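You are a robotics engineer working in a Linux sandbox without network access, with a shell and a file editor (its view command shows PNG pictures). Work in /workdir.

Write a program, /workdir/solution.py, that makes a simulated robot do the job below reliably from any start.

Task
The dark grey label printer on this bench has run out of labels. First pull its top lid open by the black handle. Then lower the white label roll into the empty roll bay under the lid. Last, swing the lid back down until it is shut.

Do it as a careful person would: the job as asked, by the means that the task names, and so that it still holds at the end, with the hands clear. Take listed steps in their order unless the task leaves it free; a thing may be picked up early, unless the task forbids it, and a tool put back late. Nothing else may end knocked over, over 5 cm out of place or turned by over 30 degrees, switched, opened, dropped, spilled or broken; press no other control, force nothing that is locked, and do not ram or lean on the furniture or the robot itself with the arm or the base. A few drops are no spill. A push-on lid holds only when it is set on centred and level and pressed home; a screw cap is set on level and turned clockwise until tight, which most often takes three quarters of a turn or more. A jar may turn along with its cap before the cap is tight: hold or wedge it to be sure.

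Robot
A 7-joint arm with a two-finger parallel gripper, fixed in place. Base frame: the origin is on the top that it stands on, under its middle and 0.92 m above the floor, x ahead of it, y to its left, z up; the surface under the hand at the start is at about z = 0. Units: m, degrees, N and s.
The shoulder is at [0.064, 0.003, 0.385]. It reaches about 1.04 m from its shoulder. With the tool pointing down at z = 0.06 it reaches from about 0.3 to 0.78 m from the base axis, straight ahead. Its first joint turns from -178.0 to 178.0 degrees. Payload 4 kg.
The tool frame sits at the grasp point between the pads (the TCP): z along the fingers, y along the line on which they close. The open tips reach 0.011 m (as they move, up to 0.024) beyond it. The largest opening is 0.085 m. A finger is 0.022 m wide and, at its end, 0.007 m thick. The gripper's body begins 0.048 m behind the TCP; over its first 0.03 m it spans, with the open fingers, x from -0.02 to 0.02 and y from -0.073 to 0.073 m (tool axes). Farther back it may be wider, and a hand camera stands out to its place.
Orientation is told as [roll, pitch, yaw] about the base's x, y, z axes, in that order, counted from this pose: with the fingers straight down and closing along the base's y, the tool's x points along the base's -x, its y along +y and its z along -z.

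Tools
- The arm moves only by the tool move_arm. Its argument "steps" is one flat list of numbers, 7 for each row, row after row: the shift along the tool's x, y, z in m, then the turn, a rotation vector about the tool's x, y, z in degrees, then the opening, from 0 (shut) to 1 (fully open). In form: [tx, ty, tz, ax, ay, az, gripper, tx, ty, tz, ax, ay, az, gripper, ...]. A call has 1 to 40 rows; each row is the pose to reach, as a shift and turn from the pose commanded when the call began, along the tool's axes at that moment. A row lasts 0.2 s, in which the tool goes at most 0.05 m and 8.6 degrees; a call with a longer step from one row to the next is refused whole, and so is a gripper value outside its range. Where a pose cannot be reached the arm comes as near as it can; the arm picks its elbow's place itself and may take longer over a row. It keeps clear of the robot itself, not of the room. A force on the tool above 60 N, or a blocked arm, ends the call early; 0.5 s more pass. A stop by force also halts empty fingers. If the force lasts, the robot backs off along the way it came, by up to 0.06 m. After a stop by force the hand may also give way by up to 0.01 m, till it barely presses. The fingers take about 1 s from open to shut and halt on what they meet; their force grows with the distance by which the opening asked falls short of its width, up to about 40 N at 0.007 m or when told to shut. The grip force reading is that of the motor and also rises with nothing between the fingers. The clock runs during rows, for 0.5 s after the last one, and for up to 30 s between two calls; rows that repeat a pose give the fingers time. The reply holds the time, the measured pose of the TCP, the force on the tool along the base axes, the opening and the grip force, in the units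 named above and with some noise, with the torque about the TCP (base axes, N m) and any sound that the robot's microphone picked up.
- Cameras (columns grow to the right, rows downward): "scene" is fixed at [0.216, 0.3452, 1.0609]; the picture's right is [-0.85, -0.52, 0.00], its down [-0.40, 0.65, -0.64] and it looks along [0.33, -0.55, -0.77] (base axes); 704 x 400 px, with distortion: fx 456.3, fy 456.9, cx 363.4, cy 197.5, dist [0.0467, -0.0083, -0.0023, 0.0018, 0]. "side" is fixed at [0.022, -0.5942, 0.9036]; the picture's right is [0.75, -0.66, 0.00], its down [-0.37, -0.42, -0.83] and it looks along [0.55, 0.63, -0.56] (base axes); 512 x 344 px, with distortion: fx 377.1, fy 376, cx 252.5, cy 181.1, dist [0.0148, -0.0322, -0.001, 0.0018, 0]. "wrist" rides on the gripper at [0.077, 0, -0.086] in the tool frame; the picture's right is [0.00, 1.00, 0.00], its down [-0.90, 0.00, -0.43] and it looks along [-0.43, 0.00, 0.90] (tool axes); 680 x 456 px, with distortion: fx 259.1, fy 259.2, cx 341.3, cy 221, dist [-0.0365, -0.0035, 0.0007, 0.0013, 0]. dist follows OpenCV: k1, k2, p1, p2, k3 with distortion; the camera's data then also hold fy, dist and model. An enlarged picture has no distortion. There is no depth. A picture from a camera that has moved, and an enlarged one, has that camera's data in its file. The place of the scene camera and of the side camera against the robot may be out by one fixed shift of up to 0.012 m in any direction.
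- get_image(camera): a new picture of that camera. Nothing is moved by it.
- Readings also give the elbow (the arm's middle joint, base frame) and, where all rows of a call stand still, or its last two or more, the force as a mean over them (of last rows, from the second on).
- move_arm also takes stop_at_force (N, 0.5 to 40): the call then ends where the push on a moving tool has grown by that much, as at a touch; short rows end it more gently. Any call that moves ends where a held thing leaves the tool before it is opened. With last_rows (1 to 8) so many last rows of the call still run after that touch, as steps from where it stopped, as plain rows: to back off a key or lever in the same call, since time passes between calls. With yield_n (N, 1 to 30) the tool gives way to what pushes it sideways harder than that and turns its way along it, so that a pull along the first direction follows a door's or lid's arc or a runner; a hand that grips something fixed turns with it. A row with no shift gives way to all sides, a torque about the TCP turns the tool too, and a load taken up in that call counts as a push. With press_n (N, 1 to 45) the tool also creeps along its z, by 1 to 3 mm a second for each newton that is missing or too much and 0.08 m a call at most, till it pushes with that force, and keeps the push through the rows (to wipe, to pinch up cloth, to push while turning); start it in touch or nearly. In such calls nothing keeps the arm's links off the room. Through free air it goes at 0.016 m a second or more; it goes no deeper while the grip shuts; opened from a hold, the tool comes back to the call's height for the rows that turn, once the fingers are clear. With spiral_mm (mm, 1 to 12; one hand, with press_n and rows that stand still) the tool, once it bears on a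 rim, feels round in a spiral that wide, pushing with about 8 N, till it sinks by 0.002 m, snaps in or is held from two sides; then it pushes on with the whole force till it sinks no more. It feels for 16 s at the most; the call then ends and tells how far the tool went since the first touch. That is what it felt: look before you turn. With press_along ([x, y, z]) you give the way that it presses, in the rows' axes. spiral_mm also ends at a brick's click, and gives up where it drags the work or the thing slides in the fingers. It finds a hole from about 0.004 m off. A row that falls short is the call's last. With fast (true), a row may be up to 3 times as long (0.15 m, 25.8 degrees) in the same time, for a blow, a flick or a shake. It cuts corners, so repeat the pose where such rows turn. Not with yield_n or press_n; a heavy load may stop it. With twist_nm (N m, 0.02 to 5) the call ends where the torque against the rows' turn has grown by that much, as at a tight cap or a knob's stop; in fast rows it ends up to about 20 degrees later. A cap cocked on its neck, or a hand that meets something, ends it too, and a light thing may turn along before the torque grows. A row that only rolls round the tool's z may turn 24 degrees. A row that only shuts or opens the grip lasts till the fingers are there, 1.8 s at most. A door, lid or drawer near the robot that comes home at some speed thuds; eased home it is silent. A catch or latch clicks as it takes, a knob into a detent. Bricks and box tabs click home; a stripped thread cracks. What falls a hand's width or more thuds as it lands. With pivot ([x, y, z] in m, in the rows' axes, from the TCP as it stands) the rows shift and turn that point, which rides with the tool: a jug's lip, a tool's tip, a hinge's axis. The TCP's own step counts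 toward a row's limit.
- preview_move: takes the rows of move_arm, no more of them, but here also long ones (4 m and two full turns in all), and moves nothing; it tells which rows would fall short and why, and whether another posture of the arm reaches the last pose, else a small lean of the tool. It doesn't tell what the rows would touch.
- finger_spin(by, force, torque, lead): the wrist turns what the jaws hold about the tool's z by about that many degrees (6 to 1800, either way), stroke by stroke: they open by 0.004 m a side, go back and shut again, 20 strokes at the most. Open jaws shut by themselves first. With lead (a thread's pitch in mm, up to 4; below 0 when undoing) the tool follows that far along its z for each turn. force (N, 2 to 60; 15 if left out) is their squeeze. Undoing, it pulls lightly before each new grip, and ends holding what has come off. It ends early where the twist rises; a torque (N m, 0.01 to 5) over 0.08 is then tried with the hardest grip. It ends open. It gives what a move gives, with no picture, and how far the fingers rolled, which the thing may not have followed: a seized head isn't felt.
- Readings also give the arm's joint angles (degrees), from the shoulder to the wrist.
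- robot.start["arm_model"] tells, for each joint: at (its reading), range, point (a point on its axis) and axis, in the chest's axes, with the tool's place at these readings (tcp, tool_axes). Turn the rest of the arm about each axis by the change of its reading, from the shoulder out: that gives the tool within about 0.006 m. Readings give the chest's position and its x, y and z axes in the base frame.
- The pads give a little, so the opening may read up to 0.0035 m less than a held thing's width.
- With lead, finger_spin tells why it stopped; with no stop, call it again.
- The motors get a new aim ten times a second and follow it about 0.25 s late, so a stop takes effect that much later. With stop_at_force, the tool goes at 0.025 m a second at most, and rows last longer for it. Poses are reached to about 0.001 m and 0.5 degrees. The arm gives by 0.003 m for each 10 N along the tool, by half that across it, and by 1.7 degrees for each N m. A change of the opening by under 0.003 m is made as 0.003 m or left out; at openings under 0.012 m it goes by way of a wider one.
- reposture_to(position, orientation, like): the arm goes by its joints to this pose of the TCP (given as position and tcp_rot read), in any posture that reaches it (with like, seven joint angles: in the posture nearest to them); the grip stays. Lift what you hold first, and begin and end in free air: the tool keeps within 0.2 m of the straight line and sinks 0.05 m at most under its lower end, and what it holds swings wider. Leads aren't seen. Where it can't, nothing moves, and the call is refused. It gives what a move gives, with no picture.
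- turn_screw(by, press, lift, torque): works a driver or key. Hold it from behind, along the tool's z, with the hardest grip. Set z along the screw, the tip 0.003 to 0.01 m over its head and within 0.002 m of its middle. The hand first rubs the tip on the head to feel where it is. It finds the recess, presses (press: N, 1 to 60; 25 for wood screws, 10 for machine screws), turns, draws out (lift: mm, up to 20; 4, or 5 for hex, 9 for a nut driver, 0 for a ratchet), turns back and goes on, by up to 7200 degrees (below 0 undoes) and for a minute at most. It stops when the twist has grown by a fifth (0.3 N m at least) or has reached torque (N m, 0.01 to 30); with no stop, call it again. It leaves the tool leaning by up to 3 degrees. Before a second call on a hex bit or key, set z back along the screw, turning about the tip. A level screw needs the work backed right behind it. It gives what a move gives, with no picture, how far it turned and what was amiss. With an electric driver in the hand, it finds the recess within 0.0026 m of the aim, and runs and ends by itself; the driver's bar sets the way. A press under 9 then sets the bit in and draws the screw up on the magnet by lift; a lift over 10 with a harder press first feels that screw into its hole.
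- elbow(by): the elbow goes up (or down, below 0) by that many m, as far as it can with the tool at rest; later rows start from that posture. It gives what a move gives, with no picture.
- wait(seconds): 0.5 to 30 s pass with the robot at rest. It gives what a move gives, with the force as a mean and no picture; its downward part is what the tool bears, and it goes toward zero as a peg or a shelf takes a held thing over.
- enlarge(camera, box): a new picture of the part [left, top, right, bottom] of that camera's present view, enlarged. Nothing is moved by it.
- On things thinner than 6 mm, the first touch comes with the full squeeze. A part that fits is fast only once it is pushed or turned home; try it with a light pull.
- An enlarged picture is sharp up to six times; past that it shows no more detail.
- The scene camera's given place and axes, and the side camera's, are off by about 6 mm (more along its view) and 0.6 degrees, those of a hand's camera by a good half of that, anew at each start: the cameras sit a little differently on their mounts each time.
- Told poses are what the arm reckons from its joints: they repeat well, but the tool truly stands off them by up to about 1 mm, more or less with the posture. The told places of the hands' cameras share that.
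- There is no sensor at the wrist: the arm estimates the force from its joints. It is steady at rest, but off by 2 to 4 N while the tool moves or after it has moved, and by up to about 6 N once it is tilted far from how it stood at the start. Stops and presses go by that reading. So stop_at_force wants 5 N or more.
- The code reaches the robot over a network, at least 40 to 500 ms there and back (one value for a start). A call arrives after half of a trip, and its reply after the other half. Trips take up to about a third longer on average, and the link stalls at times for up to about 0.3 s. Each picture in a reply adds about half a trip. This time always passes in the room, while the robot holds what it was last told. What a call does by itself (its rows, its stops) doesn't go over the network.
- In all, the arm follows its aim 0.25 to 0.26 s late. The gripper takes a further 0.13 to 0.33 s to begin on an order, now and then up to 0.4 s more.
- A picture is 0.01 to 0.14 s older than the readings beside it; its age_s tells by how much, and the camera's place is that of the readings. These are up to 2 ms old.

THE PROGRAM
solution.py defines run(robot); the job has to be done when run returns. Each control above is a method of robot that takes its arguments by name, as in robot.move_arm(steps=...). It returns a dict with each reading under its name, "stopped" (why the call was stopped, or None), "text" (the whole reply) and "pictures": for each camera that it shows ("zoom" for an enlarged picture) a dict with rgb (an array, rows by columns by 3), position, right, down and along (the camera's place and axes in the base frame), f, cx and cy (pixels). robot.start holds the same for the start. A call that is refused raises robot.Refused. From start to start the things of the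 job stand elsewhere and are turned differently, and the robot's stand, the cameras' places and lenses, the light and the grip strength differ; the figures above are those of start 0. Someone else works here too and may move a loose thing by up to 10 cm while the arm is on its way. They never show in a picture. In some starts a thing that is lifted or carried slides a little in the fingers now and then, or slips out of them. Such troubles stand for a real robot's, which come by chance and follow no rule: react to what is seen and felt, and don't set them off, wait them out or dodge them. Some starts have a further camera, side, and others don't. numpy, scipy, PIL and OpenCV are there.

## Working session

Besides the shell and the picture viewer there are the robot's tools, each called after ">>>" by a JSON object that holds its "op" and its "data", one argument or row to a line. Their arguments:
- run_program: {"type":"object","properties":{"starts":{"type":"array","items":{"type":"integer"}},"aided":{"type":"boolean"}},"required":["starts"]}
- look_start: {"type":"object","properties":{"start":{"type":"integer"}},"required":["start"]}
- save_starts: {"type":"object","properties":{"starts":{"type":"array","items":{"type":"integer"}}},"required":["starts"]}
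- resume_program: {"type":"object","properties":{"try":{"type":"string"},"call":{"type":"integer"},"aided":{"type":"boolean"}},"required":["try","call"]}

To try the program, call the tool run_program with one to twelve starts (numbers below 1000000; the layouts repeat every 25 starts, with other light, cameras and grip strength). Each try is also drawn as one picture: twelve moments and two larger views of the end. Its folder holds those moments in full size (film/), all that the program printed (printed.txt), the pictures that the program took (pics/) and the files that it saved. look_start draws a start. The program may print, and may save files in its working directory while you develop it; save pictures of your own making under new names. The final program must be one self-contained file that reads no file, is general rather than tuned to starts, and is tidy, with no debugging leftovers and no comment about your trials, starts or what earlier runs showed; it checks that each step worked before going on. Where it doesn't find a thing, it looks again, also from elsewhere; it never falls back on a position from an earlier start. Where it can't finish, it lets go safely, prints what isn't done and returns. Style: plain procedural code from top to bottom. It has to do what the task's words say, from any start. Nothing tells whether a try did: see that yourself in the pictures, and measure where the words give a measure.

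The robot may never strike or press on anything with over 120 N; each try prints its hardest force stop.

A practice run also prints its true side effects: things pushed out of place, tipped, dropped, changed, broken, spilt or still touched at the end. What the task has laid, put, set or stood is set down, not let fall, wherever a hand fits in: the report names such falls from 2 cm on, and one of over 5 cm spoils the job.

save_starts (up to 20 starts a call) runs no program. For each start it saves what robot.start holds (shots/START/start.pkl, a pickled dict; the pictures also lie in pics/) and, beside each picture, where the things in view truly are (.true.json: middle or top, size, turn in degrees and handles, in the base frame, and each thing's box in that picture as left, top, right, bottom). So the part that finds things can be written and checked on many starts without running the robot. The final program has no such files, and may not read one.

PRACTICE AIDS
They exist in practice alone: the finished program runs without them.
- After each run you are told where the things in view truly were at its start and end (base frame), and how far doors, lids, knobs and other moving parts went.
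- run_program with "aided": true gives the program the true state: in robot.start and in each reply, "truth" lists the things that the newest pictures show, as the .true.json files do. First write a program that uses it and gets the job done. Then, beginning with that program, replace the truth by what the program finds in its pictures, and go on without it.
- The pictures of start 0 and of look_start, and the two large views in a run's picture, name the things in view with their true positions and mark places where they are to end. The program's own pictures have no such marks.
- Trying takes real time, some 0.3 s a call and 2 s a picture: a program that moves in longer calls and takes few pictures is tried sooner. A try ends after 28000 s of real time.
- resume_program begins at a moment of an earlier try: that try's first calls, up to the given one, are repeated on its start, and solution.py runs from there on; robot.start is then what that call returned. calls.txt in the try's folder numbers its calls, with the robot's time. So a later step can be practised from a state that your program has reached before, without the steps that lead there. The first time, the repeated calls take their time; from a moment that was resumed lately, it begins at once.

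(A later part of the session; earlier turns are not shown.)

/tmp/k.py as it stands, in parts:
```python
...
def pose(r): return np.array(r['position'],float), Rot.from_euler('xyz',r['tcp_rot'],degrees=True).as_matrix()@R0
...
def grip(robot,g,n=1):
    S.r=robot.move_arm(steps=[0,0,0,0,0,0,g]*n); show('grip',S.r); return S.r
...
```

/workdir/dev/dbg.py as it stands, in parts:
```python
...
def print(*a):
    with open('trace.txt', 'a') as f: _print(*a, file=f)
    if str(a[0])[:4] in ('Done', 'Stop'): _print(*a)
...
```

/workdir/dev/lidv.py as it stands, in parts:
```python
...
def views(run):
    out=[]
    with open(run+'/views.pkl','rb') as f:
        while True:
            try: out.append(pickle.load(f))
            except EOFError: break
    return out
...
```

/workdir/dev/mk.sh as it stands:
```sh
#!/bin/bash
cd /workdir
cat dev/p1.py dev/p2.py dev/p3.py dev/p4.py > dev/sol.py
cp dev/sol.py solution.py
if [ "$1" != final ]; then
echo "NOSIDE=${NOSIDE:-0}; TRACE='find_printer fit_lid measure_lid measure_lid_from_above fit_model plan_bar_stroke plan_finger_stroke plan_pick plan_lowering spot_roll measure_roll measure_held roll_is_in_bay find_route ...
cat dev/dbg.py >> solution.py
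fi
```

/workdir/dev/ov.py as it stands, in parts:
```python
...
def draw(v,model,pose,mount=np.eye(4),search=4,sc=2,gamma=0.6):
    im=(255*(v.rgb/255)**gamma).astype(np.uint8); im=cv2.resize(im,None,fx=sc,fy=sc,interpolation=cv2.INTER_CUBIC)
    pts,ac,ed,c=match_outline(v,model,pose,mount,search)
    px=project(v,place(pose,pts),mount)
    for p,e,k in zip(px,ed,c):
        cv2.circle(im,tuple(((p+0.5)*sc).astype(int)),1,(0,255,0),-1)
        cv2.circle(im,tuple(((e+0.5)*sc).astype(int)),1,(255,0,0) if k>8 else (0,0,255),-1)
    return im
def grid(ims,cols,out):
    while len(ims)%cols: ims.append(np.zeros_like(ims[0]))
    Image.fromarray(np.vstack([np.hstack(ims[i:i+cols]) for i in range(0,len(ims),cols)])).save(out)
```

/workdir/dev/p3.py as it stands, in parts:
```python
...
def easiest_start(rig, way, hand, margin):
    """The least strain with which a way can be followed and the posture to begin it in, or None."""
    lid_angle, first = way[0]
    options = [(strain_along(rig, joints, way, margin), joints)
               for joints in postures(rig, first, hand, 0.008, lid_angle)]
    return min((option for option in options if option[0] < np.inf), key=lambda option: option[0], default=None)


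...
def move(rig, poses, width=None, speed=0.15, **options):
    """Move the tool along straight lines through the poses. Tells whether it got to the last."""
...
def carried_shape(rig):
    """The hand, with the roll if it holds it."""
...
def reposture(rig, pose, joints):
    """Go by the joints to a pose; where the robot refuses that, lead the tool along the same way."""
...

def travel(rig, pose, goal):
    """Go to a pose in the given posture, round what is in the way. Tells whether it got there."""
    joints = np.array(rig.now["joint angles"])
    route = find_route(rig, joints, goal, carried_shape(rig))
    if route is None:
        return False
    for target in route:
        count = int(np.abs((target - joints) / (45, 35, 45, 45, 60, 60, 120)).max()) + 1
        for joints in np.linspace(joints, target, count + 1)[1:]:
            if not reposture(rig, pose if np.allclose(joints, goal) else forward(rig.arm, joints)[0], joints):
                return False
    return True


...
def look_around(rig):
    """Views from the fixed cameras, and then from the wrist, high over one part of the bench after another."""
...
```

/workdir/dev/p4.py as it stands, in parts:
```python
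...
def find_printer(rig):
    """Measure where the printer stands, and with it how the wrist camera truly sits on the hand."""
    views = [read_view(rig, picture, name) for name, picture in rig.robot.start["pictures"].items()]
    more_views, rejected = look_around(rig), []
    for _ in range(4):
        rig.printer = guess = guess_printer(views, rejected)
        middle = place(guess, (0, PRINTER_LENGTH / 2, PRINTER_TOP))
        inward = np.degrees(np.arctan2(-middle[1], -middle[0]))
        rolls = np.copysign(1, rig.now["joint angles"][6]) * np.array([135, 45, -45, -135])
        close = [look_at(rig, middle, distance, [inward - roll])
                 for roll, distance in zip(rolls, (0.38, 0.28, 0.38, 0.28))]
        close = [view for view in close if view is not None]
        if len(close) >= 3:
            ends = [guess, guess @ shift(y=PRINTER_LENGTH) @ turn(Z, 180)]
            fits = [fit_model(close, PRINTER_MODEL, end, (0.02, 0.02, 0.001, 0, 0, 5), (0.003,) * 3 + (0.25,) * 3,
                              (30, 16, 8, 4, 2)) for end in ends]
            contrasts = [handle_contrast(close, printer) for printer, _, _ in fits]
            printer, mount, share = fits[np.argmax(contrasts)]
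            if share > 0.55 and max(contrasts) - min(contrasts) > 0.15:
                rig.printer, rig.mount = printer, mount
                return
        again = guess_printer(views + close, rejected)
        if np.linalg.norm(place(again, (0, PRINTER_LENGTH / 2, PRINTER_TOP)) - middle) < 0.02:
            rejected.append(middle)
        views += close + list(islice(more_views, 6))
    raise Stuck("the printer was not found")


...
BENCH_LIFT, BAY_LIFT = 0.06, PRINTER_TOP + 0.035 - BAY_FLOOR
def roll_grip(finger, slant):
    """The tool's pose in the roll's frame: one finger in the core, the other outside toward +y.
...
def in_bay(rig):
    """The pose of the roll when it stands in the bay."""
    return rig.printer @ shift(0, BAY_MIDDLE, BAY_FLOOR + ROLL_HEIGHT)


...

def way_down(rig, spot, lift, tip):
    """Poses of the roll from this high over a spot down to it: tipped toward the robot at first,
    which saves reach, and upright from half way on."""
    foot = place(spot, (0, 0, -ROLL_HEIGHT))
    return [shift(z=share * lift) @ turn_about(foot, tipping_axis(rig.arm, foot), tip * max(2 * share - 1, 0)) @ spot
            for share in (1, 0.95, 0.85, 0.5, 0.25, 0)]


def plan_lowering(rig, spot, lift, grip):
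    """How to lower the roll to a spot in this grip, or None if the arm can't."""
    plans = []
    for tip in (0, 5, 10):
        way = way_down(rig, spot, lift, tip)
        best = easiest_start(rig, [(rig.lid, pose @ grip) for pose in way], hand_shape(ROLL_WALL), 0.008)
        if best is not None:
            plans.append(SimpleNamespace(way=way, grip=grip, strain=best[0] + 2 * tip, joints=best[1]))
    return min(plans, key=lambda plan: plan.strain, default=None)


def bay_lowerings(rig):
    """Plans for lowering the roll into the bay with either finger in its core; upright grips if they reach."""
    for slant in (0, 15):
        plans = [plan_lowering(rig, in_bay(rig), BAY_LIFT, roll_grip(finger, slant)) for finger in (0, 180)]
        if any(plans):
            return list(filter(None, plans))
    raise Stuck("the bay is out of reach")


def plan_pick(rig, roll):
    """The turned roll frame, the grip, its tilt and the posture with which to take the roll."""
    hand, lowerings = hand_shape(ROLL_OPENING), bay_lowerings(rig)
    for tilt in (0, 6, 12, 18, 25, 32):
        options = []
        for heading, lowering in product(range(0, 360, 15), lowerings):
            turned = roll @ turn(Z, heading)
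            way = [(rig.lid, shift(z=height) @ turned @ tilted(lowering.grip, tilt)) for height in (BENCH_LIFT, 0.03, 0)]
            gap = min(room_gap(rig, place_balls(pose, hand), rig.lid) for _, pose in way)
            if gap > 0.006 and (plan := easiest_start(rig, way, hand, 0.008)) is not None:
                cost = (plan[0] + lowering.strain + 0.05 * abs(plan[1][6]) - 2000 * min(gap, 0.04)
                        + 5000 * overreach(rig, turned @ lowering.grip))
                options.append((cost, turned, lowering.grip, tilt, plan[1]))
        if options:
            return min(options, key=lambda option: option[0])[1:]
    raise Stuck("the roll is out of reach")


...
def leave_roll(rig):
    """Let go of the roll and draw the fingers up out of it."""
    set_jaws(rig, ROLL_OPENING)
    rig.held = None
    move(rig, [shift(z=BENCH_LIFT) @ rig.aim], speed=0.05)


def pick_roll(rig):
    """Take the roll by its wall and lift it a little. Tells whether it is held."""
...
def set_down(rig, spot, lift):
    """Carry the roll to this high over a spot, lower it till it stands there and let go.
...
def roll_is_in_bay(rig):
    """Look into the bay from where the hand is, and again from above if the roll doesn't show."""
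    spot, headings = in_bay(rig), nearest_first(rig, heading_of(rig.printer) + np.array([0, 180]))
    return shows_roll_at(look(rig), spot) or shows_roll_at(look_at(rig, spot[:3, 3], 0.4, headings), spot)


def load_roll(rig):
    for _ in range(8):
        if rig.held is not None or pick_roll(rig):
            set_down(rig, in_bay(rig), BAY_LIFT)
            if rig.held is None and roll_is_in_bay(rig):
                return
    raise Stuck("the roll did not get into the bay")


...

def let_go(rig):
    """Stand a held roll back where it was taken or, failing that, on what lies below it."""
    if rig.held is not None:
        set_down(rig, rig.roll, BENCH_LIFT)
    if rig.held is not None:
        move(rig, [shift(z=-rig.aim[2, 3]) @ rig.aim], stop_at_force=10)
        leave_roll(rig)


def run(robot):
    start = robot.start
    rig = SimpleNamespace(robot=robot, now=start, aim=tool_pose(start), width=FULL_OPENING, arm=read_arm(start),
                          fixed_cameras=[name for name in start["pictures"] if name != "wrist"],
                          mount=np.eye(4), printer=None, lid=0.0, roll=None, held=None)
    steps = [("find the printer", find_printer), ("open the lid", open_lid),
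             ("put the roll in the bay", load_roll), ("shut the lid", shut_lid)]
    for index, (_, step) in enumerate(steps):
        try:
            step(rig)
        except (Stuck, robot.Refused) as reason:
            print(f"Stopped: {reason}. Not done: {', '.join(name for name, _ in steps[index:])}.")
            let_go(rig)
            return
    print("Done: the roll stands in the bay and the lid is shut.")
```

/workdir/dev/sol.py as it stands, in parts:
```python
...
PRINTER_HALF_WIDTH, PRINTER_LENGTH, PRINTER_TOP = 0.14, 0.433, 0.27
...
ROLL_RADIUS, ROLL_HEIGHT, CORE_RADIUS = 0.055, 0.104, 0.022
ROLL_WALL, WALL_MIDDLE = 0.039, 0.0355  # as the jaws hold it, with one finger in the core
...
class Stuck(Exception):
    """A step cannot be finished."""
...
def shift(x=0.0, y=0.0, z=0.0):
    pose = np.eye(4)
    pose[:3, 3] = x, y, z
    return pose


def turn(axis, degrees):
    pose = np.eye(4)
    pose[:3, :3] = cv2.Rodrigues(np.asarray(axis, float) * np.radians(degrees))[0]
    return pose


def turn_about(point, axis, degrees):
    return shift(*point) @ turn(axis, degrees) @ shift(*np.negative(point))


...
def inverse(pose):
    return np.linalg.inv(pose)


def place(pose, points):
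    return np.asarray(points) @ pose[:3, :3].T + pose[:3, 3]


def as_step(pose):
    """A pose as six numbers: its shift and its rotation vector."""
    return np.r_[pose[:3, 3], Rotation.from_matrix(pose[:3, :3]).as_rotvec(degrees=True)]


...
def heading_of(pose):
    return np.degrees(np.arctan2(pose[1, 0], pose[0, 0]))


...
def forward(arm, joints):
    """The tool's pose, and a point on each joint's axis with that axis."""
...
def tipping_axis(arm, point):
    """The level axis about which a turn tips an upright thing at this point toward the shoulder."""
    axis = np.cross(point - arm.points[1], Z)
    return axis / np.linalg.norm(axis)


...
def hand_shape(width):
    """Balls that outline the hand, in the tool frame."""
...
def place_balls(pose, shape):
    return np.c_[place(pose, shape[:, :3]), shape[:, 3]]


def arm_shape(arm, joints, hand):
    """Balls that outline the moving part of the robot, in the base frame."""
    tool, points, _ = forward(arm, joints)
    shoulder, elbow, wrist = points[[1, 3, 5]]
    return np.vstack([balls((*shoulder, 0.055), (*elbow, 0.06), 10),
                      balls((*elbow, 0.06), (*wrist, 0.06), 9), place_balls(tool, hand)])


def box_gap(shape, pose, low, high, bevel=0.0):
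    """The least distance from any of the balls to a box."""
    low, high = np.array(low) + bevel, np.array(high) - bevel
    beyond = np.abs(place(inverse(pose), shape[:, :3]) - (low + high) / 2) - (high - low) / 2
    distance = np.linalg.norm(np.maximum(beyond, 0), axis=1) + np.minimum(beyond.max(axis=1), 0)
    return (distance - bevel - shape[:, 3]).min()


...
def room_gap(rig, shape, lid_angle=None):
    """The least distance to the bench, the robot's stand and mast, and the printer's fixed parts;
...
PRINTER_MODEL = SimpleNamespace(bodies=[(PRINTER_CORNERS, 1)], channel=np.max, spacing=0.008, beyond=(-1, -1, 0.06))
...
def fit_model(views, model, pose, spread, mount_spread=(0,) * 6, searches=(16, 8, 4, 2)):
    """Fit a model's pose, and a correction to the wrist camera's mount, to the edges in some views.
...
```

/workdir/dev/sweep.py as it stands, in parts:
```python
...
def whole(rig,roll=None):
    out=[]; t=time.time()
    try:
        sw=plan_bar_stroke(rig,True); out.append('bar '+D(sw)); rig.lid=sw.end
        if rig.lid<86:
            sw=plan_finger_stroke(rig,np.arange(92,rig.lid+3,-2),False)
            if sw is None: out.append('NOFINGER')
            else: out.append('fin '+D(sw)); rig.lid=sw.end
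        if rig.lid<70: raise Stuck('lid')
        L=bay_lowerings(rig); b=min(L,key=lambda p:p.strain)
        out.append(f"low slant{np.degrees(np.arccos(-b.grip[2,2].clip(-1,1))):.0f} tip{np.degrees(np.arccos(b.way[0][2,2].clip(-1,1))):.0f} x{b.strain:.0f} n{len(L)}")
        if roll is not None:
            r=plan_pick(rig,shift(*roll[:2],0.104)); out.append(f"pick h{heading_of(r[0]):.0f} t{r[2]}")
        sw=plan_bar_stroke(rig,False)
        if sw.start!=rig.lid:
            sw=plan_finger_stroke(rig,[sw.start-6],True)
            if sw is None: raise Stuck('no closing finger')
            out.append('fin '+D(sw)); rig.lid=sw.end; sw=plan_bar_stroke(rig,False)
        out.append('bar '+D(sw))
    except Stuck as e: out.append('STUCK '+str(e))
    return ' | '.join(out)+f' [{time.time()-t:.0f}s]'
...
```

```bash
cd /workdir; cat > dev/pfit.py <<'EOF'
import sys; sys.path.insert(0,'dev')
from lidv import *
import ast,os
def load():
    if os.path.exists('/tmp/pviews.pkl'): return pickle.load(open('/tmp/pviews.pkl','rb'))
    S=[]
    for run in sorted(glob.glob('runs/01[3-7]*')+glob.glob('runs/02[2-9]*')):
        if not os.path.exists(run+'/views.pkl'): continue
        L=open(run+'/trace.txt').read().split('\n')
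        t=[ast.literal_eval(l[5:]) for l in L if l.startswith('TRUE') and 'pivot' in l]
        if not t: continue
        t=t[0]; true=shift(*t['pivot'][:2])@turn(Z,45*round(np.degrees(np.arctan2(t['axis'][1],t['axis'][0]))/45))
        V=views(run); fin=V[-1]['printer']
        C=[d for d in V if d['cam']=='wrist' and not np.allclose(d['printer'],fin)][-4:]
        S.append((run[5:],true,fin,C))
    pickle.dump(S,open('/tmp/pviews.pkl','wb')); return S
if __name__=='__main__':
    S=load(); R=[]
    for run,true,fin,C in sorted(S,key=lambda s:int(s[0].split('start')[1])%25):
        e=1000*place(inverse(true)@fin,(0,0.128,0)) -(0,128,0); R.append(e)
        print(run,int(run.split('start')[1])%25,'%5.1f %5.1f %5.1f'%tuple(e),'%5.2f'%heading_of(inverse(true)@fin),'lean',[int(np.degrees(np.arccos(-d['tool'][2,2].clip(-1,1)))) for d in C])
    print(np.mean(R,0),np.std(R,0))
EOF
python3 dev/pfit.py
```

```text
014_start25 0   0.7   0.0   0.3 -0.20 lean [11, 0, 11, 0]
015_start50 0  -0.2   0.5   1.0 -0.07 lean [12, 0, 11, 0]
017_start75 0   0.7   0.3   0.4 -0.57 lean [11, 0, 11, 0]
022_start100 0   1.1  -0.2   0.6  0.17 lean [12, 0, 12, 12]
023_start125 0   0.3   0.5   0.9  0.11 lean [11, 0, 11, 11]
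024_start150 0   0.6   0.3  -0.2  0.14 lean [11, 0, 11, 0]
013_start1 1   1.2   1.7   1.2 -0.18 lean [11, 0, 11, 12]
014_start26 1   0.4   2.0   0.6 -0.10 lean [12, 0, 12, 12]
015_start51 1   0.4   0.1   0.6 -0.03 lean [12, 0, 12, 12]
017_start76 1   0.2  -0.1   0.2 -0.09 lean [11, 0, 11, 12]
022_start101 1   0.1   0.9   1.2 -0.19 lean [12, 0, 11, 12]
023_start126 1  -1.3   1.1  -0.2 -0.16 lean [12, 0, 12, 11]
013_start2 2   1.0   0.5   0.0  0.14 lean [11, 0, 12, 0]
014_start27 2   0.7   0.3   0.1  0.30 lean [12, 0, 11, 0]
015_start52 2   0.7   0.7   0.5 -0.13 lean [11, 0, 11, 0]
017_start77 2  -0.3   1.8   0.3 -0.03 lean [11, 0, 11, 0]
022_start102 2  -0.9  -0.3   0.6  0.17 lean [12, 0, 0, 0]
023_start127 2   0.1   1.0   0.3 -0.22 lean [12, 0, 12, 0]
029_start2 2   1.0   0.5   0.1  0.12 lean [12, 0, 12, 0]
013_start3 3   0.5   1.0  -0.2  0.32 lean [0, 0, 0, 0]
014_start28 3  -0.7  -1.0   0.5 -0.08 lean [0, 0, 0, 0]
015_start53 3  -0.6  -0.3   1.3 -0.22 lean [0, 0, 0, 0]
017_start78 3   0.9   1.1   0.7 -0.06 lean [0, 0, 0, 0]
022_start103 3  -0.0  -0.5   0.6 -0.28 lean [0, 0, 0, 0]
023_start128 3   0.3   0.1  -0.3  0.12 lean [0, 0, 0, 0]
013_start4 4  -0.3   0.6   0.9 -0.02 lean [12, 0, 11, 12]
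014_start29 4  -0.4   1.5   0.4 -0.16 lean [11, 0, 12, 0]
015_start54 4   0.6   1.6   0.7  0.01 lean [11, 0, 11, 0]
016_start54 4   0.6   1.6   0.7  0.01 lean [11, 0, 11, 0]
017_start79 4   0.3   0.5   0.2 -0.20 lean [11, 0, 11, 12]
022_start104 4  -1.1   0.3   0.3 -0.21 lean [11, 0, 12, 12]
023_start129 4  -0.2   1.2   0.7 -0.27 lean [11, 0, 12, 11]
029_start4 4  -0.2   0.6   0.9 -0.01 lean [12, 0, 11, 11]
013_start5 5   0.6   1.3  -0.0  0.23 lean [0, 0, 0, 0]
014_start30 5   0.1   0.0   0.7 -0.22 lean [0, 0, 0, 0]
015_start55 5  -1.7   1.1  -0.3 -0.02 lean [0, 0, 0, 0]
016_start55 5  -1.7   1.0  -0.3 -0.01 lean [0, 0, 0, 0]
017_start80 5   0.1   0.8   0.2 -0.08 lean [0, 0, 0, 0]
022_start105 5   0.2   0.5   0.4  0.32 lean [0, 0, 0, 0]
023_start130 5  -0.0  -0.1   0.2 -0.16 lean [0, 0, 0, 0]
013_start6 6   0.1   1.9  -0.5  0.58 lean [0, 0, 0, 0]
014_start31 6  -0.1  -0.0  -0.1  0.21 lean [0, 0, 0, 0]
015_start31 6  -0.2  -0.1  -0.1  0.21 lean [0, 0, 0, 0]
016_start56 6   0.4   0.7   0.2  0.09 lean [0, 0, 0, 0]
017_start81 6   0.8  -0.5   0.9  0.09 lean [0, 0, 0, 0]
022_start106 6  -1.1   0.9   0.5 -0.54 lean [0, 0, 0, 0]
029_start6 6   0.2   2.0  -0.5  0.58 lean [0, 0, 0, 0]
013_start7 7   0.4   0.1  -0.2 -0.04 lean [0, 0, 0, 0]
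014_start32 7  -0.2   2.1   0.4 -0.19 lean [0, 0, 0, 0]
015_start57 7  -0.5  -0.0   0.9  0.08 lean [0, 0, 0, 0]
016_start57 7  -0.6  -0.1   0.9  0.08 lean [0, 0, 0, 0]
017_start82 7   0.6   0.8   0.7 -0.12 lean [0, 0, 0, 0]
022_start107 7   1.9   1.7  -0.3  0.05 lean [0, 0, 0, 0]
023_start132 7  -1.6   0.5  -0.1 -0.41 lean [0, 0, 0, 0]
013_start8 8  -0.5  -0.0   0.5 -0.29 lean [11, 0, 12, 12]
014_start33 8   0.7   2.0   0.3  0.02 lean [11, 0, 12, 12]
015_start58 8   1.7  -0.5  -0.3  0.12 lean [11, 0, 12, 11]
017_start83 8   0.2   0.7   0.7  0.16 lean [11, 0, 11, 11]
022_start108 8  -0.1   0.4   0.5 -0.04 lean [12, 0, 11, 11]
023_start133 8   1.2   0.9   0.9 -0.29 lean [12, 0, 11, 11]
024_start158 8   0.5   0.2   0.1  0.31 lean [11, 0, 11, 11]
013_start9 9   0.8  -0.4   0.2  0.30 lean [0, 0, 0, 0]
014_start34 9   0.3   0.9  -0.3 -0.16 lean [0, 0, 0, 0]
015_start59 9  -0.9   1.7  -0.6  0.02 lean [0, 0, 0, 0]
017_start84 9   0.9   1.1  -0.1  0.00 lean [0, 0, 0, 0]
022_start109 9   1.8   0.3  -0.4  0.31 lean [0, 0, 0, 0]
013_start10 10  -0.9   0.1   0.2 -0.19 lean [0, 0, 0, 0]
014_start35 10   0.0   0.6  -0.3 -0.01 lean [0, 0, 0, 0]
016_start60 10  -0.3   1.3   0.3 -0.19 lean [0, 0, 0, 0]
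022_start110 10  -0.3  -0.3  -0.2 -0.01 lean [0, 0, 0, 0]
023_start135 10   0.3  -0.1   0.3 -0.09 lean [0, 0, 0, 0]
013_start11 11   0.0   0.2   0.7  0.08 lean [12, 0, 0, 0]
014_start36 11  -0.8   0.6   0.7 -0.22 lean [0, 0, 0, 0]
015_start61 11   0.1  -0.1   0.1 -0.31 lean [11, 0, 0, 0]
016_start61 11   0.0  -0.4   0.1 -0.30 lean [12, 0, 0, 0]
017_start86 11   0.9   0.2  -0.1 -0.09 lean [0, 0, 0, 0]
022_start111 11   0.8   2.9   0.1  0.47 lean [11, 0, 0, 0]
013_start12 12   2.0   1.1   0.1 -0.12 lean [12, 0, 12, 0]
015_start37 12   0.6   0.7   0.6  0.17 lean [11, 0, 11, 0]
017_start87 12  -0.6  -0.2   0.3 -0.23 lean [11, 0, 12, 0]
029_start13 13   4.3   2.5   0.5  0.48 lean [11, 12, 11, 12]
029_start14 14   0.6   0.8   0.1 -0.02 lean [23, 12, 23, 24]
029_start39 14   1.4  -0.3   0.3  0.05 lean [39, 23, 24, 24]
[0.2241 0.6152 0.3023] [0.8859 0.7704 0.4357]
```

```bash
cd /workdir; cat dev/ov.py; cat > /tmp/a.py <<'EOF'
import sys; sys.path.insert(0,'dev')
from pfit import *
np.set_printoptions(precision=4,suppress=True)
run,true,fin,C=[s for s in load() if s[0]=='029_start13'][0]
V=[mk(d) for d in C]
print(open('runs/029_start13/trace.txt').read()[:400])
for init in (C[0]['printer'],true):
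    if (init[:3,0]@true[:3,0])<0: init=init@shift(y=PRINTER_LENGTH)@turn(Z,180)
    p,m,sh=fit_model(V,PRINTER_MODEL,init,(0.02, 0.02, 0.001, 0, 0, 5), (0.003,) * 3 + (0.25,) * 3,(30, 16, 8, 4, 2))
    print(as_step(inverse(true)@init),as_step(inverse(true)@p),as_step(m),sh)
ims=[]
for v in V:
    v.pose=v.pose@m; ims.append(draw(v,PRINTER_MODEL,p,search=3,sc=1))
grid(ims,2,'pics/a.png')
EOF
python3 /tmp/a.py
```

```text
import sys,json; sys.path.insert(0,'dev')
from t2 import *
from PIL import Image
np.set_printoptions(precision=4,suppress=True,linewidth=160)
def lview(png,mount=np.eye(4)):
    j=json.load(open(png[:-4]+'.json'))
    pic=dict(j); pic['rgb']=np.array(Image.open(png).convert('RGB'))
    pose=shift(*pic['position']); pose[:3,:3]=Rotation.from_matrix(np.c_[pic['right'],pic['down'],pic['along']]).as_matrix()
    lens=np.array([[pic['f'],0,pic['cx']],[0,pic.get('fy',pic['f']),pic['cy']],[0,0,1]])
    v=SimpleNamespace(rgb=np.asarray(pic['rgb'],np.float32),pose=pose@mount,lens=lens,wrist=True,distortion=np.array(pic.get('dist',np.zeros(5)),float))
    hid=np.zeros(v.rgb.shape[:2],np.float32); hid[int(0.72*len(hid)):]=1; v.free=1-hid
    return v
def draw(v,model,pose,mount=np.eye(4),search=4,sc=2,gamma=0.6):
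    im=(255*(v.rgb/255)**gamma).astype(np.uint8); im=cv2.resize(im,None,fx=sc,fy=sc,interpolation=cv2.INTER_CUBIC)
    pts,ac,ed,c=match_outline(v,model,pose,mount,search)
    px=project(v,place(pose,pts),mount)
    for p,e,k in zip(px,ed,c):
        cv2.circle(im,tuple(((p+0.5)*sc).astype(int)),1,(0,255,0),-1)
        cv2.circle(im,tuple(((e+0.5)*sc).astype(int)),1,(255,0,0) if k>8 else (0,0,255),-1)
    return im
def grid(ims,cols,out):
    while len(ims)%cols: ims.append(np.zeros_like(ims[0]))
    Image.fromarray(np.vstack([np.hstack(ims[i:i+cols]) for i in range(0,len(ims),cols)])).save(out)
TRUE {'name': 'invoice label printer lid', 'centre': [0.7, 0.07, 0.261], 'axis': [1.0, 0.0, 0.0], 'pivot': [0.7, -0.07, 0.27]}
TRUE {'name': 'label roll', 'centre': [0.381, 0.289, 0.052]}
# find_route -> ([16, 42, 0, 16, 0, 110, -138])
1 repost t6.1 p[0.3909, 0.1053, 0.7227] r[21.0, -2.9, -101.7] F[1.5, -0.9, 1.2] op0.0851/0.0 q[78, 4, 55, 46, 12, 115, 62] TRUE lid -0.0 TRUE roll ([0.381, 0.289, 0
[0.     0.0135 0.     0.     0.     0.    ] [0.0054 0.0025 0.0005 0.     0.     0.4778] [ 0.0007 -0.0028  0.0037  0.0838  0.0549  0.0297] 0.8859315589353612
[0. 0. 0. 0. 0. 0.] [0.0054 0.0025 0.0005 0.     0.     0.4802] [ 0.0007 -0.0028  0.0037  0.0845  0.0548  0.0289] 0.8878326996197718
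```

View /workdir/pics/a.png

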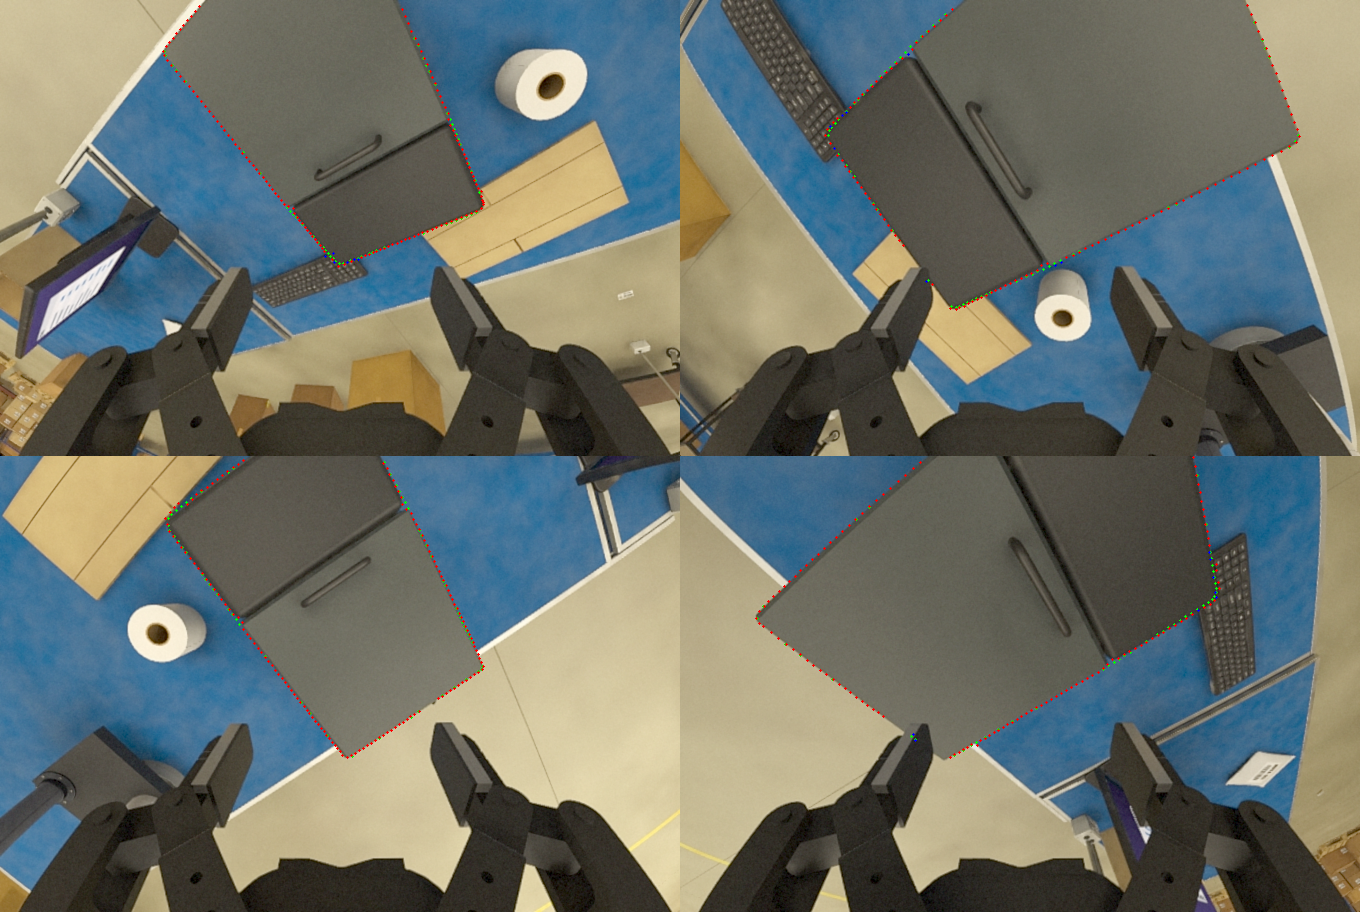

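```bash
cd /workdir; python3 - <<'EOF'
def sub(s,a,b):
    assert s.count(a)==1,(s.count(a),a)
    return s.replace(a,b)
p='dev/p3.py'; s=open(p).read()
s=sub(s,'''def travel(rig, pose, goal):''','''def leave_mast(rig):
    """Swing the arm away from the head on its mast if it stands close beside it."""
    joints = np.array(rig.now["joint angles"])
    if room_gap(rig, arm_shape(rig.arm, joints, carried_shape(rig))) < 0.03:
        joints[0] -= 25
        reposture(rig, forward(rig.arm, joints)[0], joints)


def travel(rig, pose, goal):''')
open(p,'w').write(s)

p='dev/p4.py'; s=open(p).read()
s=sub(s,'''    more_views, rejected = look_around(rig), []
''','''    more_views, rejected = look_around(rig), []
    leave_mast(rig)
''')
s=sub(s,s[s.index("def way_down(rig"):s.index("def plan_pick(rig")],'''def way_down(rig, spot, lift, tip):
    """Poses of the roll from this high over a spot down to it. It is tipped toward the robot at first,
    which saves reach, and comes upright as it sinks."""
    foot = place(spot, (0, 0, -ROLL_HEIGHT))
    return [shift(z=share * lift) @ turn_about(foot, tipping_axis(rig.arm, foot), tip * share ** 2) @ spot
            for share in (1, 0.95, 0.85, 0.65, 0.45, 0.25, 0)]


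def plan_lowering(rig, spot, lift, grip):
    """How to lower the roll to a spot in this grip, turned and tipped as little as may be; None if the arm can't."""
    plans = []
    for twist, tip in product((0, 15, -15), (0, 5, 9, 13)):
        way = way_down(rig, spot @ turn(Z, twist), lift, tip)
        best = easiest_start(rig, [(rig.lid, pose @ grip) for pose in way], hand_shape(ROLL_WALL), 0.008)
        if best is not None:
            plans.append(SimpleNamespace(way=way, grip=grip, joints=best[1], strain=best[0] + 3 * tip + abs(twist)))
    return min(plans, key=lambda plan: plan.strain, default=None)


def bay_lowerings(rig):
    """Plans for lowering the roll into the bay with either finger in its core; upright grips if they reach."""
    for slant in (0, 9):
        plans = [plan_lowering(rig, in_bay(rig), BAY_LIFT, roll_grip(finger, slant)) for finger in (0, 180)]
        if any(plans):
            return list(filter(None, plans))
    raise Stuck("the bay is out of reach")


''')
s=sub(s,s[s.index("def load_roll(rig)"):s.index("def run(robot)")],'''def let_go(rig):
    """Stand a held roll back where it was taken or, failing that, on what lies below it."""
    if rig.held is not None:
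        set_down(rig, rig.roll, BENCH_LIFT)
    if rig.held is not None:
        move(rig, [shift(z=-rig.aim[2, 3]) @ rig.aim], stop_at_force=10)
        leave_roll(rig)


def load_roll(rig):
    """Lower the roll into the bay. Where it doesn't go in, try a little to either side, then with a fresh grip."""
    for _ in range(6):
        if not pick_roll(rig):
            continue
        for aside in (0, 0.004, -0.004):
            if rig.held is not None:
                set_down(rig, in_bay(rig) @ shift(x=aside), BAY_LIFT)
        if rig.held is None and roll_is_in_bay(rig):
            return
        let_go(rig)
    raise Stuck("the roll did not get into the bay")


# ---------------------------------------------------------------- the job

''')
open(p,'w').write(s)
p='dev/sweep.py'; s=open(p).read()
s=s.replace('''x{b.strain:.0f} n{len(L)}''','''tw{heading_of(inverse(rig.printer)@b.way[-1]):.0f} x{b.strain:.0f} n{len(L)}''')
open(p,'w').write(s)
EOF
dev/mk.sh final; cat > /tmp/a.py <<'EOF'
import sys; sys.path.insert(0,'dev')
from t2 import *
I=np.eye(4)
def gap(sh): return min(box_gap(sh,I,(0.061,0,0),(0.14,0.279,0.25)),box_gap(sh,I,(-0.14,0,0),(-0.061,0.279,0.25)),box_gap(sh,I,(-0.14,0,0),(0.14,0.06,0.25)),box_gap(sh,I,(-0.14,0.279,0),(0.14,0.433,0.261)))
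for slant in (0,7,9):
  for tw in (0,15,-15,20):
    r=[]
    for w in (0.039,0.053):
        H=hand_shape(w); F=H[H[:,3]==0]
        P=shift(0,0.128,0.194)@turn(Z,tw)@roll_grip(180,slant)
        r+=[1000*gap(place_balls(P,F)),1000*gap(place_balls(P,H))]
    print(slant,tw,np.round(r))
EOF
python3 /tmp/a.py;  OMP_NUM_THREADS=1 python3 dev/sweep.py 14 0 1 2 3 4 5 6 8 11 12 13 17 18 22 23; OMP_NUM_THREADS=1 python3 dev/sweep.py synth "[(x,y,h) for x in (-0.66,-0.70,-0.72,-0.74,-0.77) for y,h in ((0.02,0),(0.22,45),(0.37,45))]"
```

```text
0 0 [35.  9. 33.  9.]
0 15 [21.  9. 21.  9.]
0 -15 [21.  9. 21.  9.]
0 20 [13.  9. 12.  9.]
7 0 [34.  7. 32.  7.]
7 15 [12.  7. 12.  7.]
7 -15 [30. 11. 28. 11.]
7 20 [5. 5. 5. 5.]
9 0 [34.  6. 32.  6.]
9 15 [10.  6. 10.  6.]
9 -15 [27.  8. 27.  8.]
9 20 [3. 3. 2. 2.]
14 bar 0>92 l-62 t-45 s180 x29 | low slant9 tip9 tw-0 x40 n1 | pick h-30 t0 | bar 92>0 l-62 t-45 s180 x26 [2s]
0 bar 0>92 l-62 t-30 s180 x13 | low slant0 tip0 tw0 x0 n2 | pick h60 t0 | bar 92>0 l-69 t-30 s180 x12 [3s]
1 bar 0>92 l-69 t-30 s180 x11 | low slant0 tip0 tw-0 x0 n2 | pick h-105 t0 | bar 92>0 l-69 t-30 s180 x12 [3s]
2 bar 0>92 l-62 t-38 s180 x38 | low slant0 tip0 tw-0 x0 n2 | pick h-75 t0 | fin 92>82 l-18 t0 s180 x32 | bar 82>0 l-62 t-30 s180 x14 [4s]
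3 bar 0>70 l-75 t0 s180 x31 | fin 70>92 l-8 t0 s180 x22 | low slant0 tip0 tw0 x0 n2 | pick h-165 t0 | fin 92>64 l-13 t0 s180 x26 | bar 64>0 l-75 t15 s180 x24 [5s]
4 bar 0>88 l-62 t-45 s180 x41 | low slant0 tip0 tw-0 x0 n2 | pick h-15 t0 | bar 88>0 l-62 t-45 s180 x23 [3s]
5 bar 0>70 l-75 t0 s180 x24 | fin 70>92 l-8 t0 s180 x11 | low slant0 tip0 tw0 x0 n2 | pick h150 t0 | fin 92>64 l-8 t0 s180 x24 | bar 64>0 l-75 t15 s180 x14 [6s]
6 bar 0>72 l-62 t-45 s0 x61 | fin 72>92 l-13 t0 s0 x36 | low slant0 tip0 tw-0 x0 n2 | pick h0 t12 | fin 92>66 l-13 t0 s0 x7 | bar 66>0 l-69 t-15 s0 x32 [4s]
8 bar 0>92 l-55 t-30 s180 x13 | low slant0 tip0 tw0 x0 n2 | pick h-30 t0 | bar 92>0 l-69 t-30 s180 x8 [4s]
11 bar 0>66 l-69 t-30 s0 x25 | fin 66>92 l-18 t0 s180 x29 | low slant0 tip0 tw0 x0 n2 | pick h90 t6 | fin 92>60 l-23 t0 s180 x19 | bar 60>0 l-75 t-15 s180 x18 [4s]
12 bar 0>92 l-69 t-30 s180 x21 | low slant0 tip0 tw-0 x0 n2 | pick h-75 t0 | bar 92>0 l-69 t-30 s180 x13 [3s]
13 bar 0>92 l-55 t-30 s180 x13 | low slant0 tip0 tw0 x13 n2 | pick h45 t0 | bar 92>0 l-69 t-30 s180 x11 [3s]
17 bar 0>66 l-75 t0 s180 x18 | fin 66>92 l-13 t0 s180 x41 | low slant0 tip0 tw0 x0 n2 | pick h0 t0 | fin 92>60 l-18 t0 s180 x24 | bar 60>0 l-75 t0 s180 x9 [5s]
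18 bar 0>92 l-75 t-15 s180 x2 | low slant0 tip0 tw0 x0 n2 | pick h75 t0 | bar 92>0 l-75 t-15 s180 x3 [4s]
22 bar 0>92 l-69 t-30 s180 x8 | low slant0 tip0 tw0 x0 n2 | pick h45 t0 | bar 92>0 l-69 t-30 s180 x6 [4s]
23 bar 0>92 l-62 t-38 s180 x38 | low slant0 tip0 tw-0 x0 n2 | pick h-105 t0 | fin 92>82 l-18 t0 s180 x32 | bar 82>0 l-62 t-30 s180 x14 [4s]
(-0.66, 0.02, 0) d0.67 bar 0>92 l-55 t-30 s180 x12 | low slant0 tip5 tw0 x18 n2 | bar 92>0 l-69 t-30 s180 x11 [1s]
(-0.66, 0.22, 45) d0.67 bar 0>92 l-62 t-38 s180 x21 | low slant0 tip5 tw-0 x15 n2 | bar 92>0 l-62 t-38 s180 x25 [2s]
(-0.66, 0.37, 45) d0.70 bar 0>84 l-62 t-45 s180 x45 | fin 84>92 l-3 t-30 s180 x28 | low slant0 tip9 tw-0 x27 n2 | fin 92>78 l-8 t-30 s180 x28 | bar 78>0 l-62 t-45 s180 x20 [2s]
(-0.7, 0.02, 0) d0.71 bar 0>92 l-55 t-30 s180 x12 | low slant0 tip9 tw15 x56 n2 | bar 92>0 l-69 t-30 s180 x12 [1s]
(-0.7, 0.22, 45) d0.71 bar 0>92 l-62 t-38 s180 x28 | low slant0 tip9 tw-0 x36 n2 | bar 92>0 l-62 t-45 s180 x23 [2s]
(-0.7, 0.37, 45) d0.74 bar 0>80 l-62 t-45 s180 x56 | fin 80>92 l-13 t-30 s180 x27 | low slant9 tip5 tw-0 x26 n1 | fin 92>74 l-18 t-30 s180 x16 | bar 74>0 l-62 t-45 s180 x22 [2s]
(-0.72, 0.02, 0) d0.73 bar 0>92 l-55 t-30 s180 x12 | low slant9 tip9 tw0 x27 n1 | bar 92>0 l-69 t-30 s180 x12 [1s]
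(-0.72, 0.22, 45) d0.73 bar 0>92 l-62 t-45 s180 x23 | low slant0 tip13 tw15 x77 n2 | bar 92>0 l-62 t-45 s180 x22 [1s]
(-0.72, 0.37, 45) d0.76 bar 0>76 l-62 t-45 s180 x44 | fin 76>92 l-18 t-30 s180 x27 | low slant9 tip9 tw-0 x34 n1 | fin 92>70 l-23 t-30 s180 x19 | bar 70>0 l-62 t-45 s180 x20 [2s]
(-0.74, 0.02, 0) d0.75 bar 0>92 l-55 t-30 s180 x22 | low slant9 tip9 tw0 x39 n1 | bar 92>0 l-55 t-30 s180 x17 [1s]
(-0.74, 0.22, 45) d0.75 bar 0>92 l-55 t-45 s180 x25 | low slant9 tip9 tw-0 x27 n1 | bar 92>0 l-62 t-45 s180 x20 [1s]
(-0.74, 0.37, 45) d0.78 bar 0>72 l-62 t-45 s180 x30 | fin 72>88 l-22 t-30 s180 x27 | STUCK the bay is out of reach [1s]
(-0.77, 0.02, 0) d0.78 bar 0>92 l-55 t-38 s180 x12 | STUCK the bay is out of reach [1s]
(-0.77, 0.22, 45) d0.78 bar 0>88 l-62 t-45 s180 x25 | STUCK the bay is out of reach [1s]
(-0.77, 0.37, 45) d0.81 bar 0>68 l-62 t-45 s180 x41 | fin 68>80 l-30 t-30 s180 x16 | STUCK the bay is out of reach [1s]
```

```bash
cd /workdir; ls; ls dev; cat dev/mk.sh; wc -l dev/p*.py solution.py
```

```text
dev
pics
runs
shots
solution.py
start0
bay.py
cam0.py
dbg.py
e1.py
e2.py
e3.py
e4.py
e5.py
e6.py
final_026.py
fing.py
g1.py
g2.py
head.py
head2.py
inject.py
kin0.py
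lib0.py
lidv.py
lidv2.py
lidv3.py
mk.sh
mont.py
ov.py
p1.py
p2.py
p3.py
p4.py
pfit.py
slides.py
sol.py
sum.py
sweep.py
t1.py
t2.py
t3.py
t4.py
t5.py
t6.py
t7.py
t8.py
t9.py
tr.sh
v1
v2
vis.py
#!/bin/bash
cd /workdir
cat dev/p1.py dev/p2.py dev/p3.py dev/p4.py > dev/sol.py
cp dev/sol.py solution.py
if [ "$1" != final ]; then
echo "NOSIDE=${NOSIDE:-0}; TRACE='find_printer fit_lid measure_lid measure_lid_from_above fit_model plan_bar_stroke plan_finger_stroke plan_pick plan_lowering spot_roll measure_roll measure_held roll_is_in_bay find_route reach_lid draw_in $EXTRA'.split()" >> solution.py
cat dev/dbg.py >> solution.py
fi
   210 dev/p1.py
   207 dev/p2.py
   203 dev/p3.py
   468 dev/p4.py
    22 dev/pfit.py
  1088 solution.py
  2198 total
```

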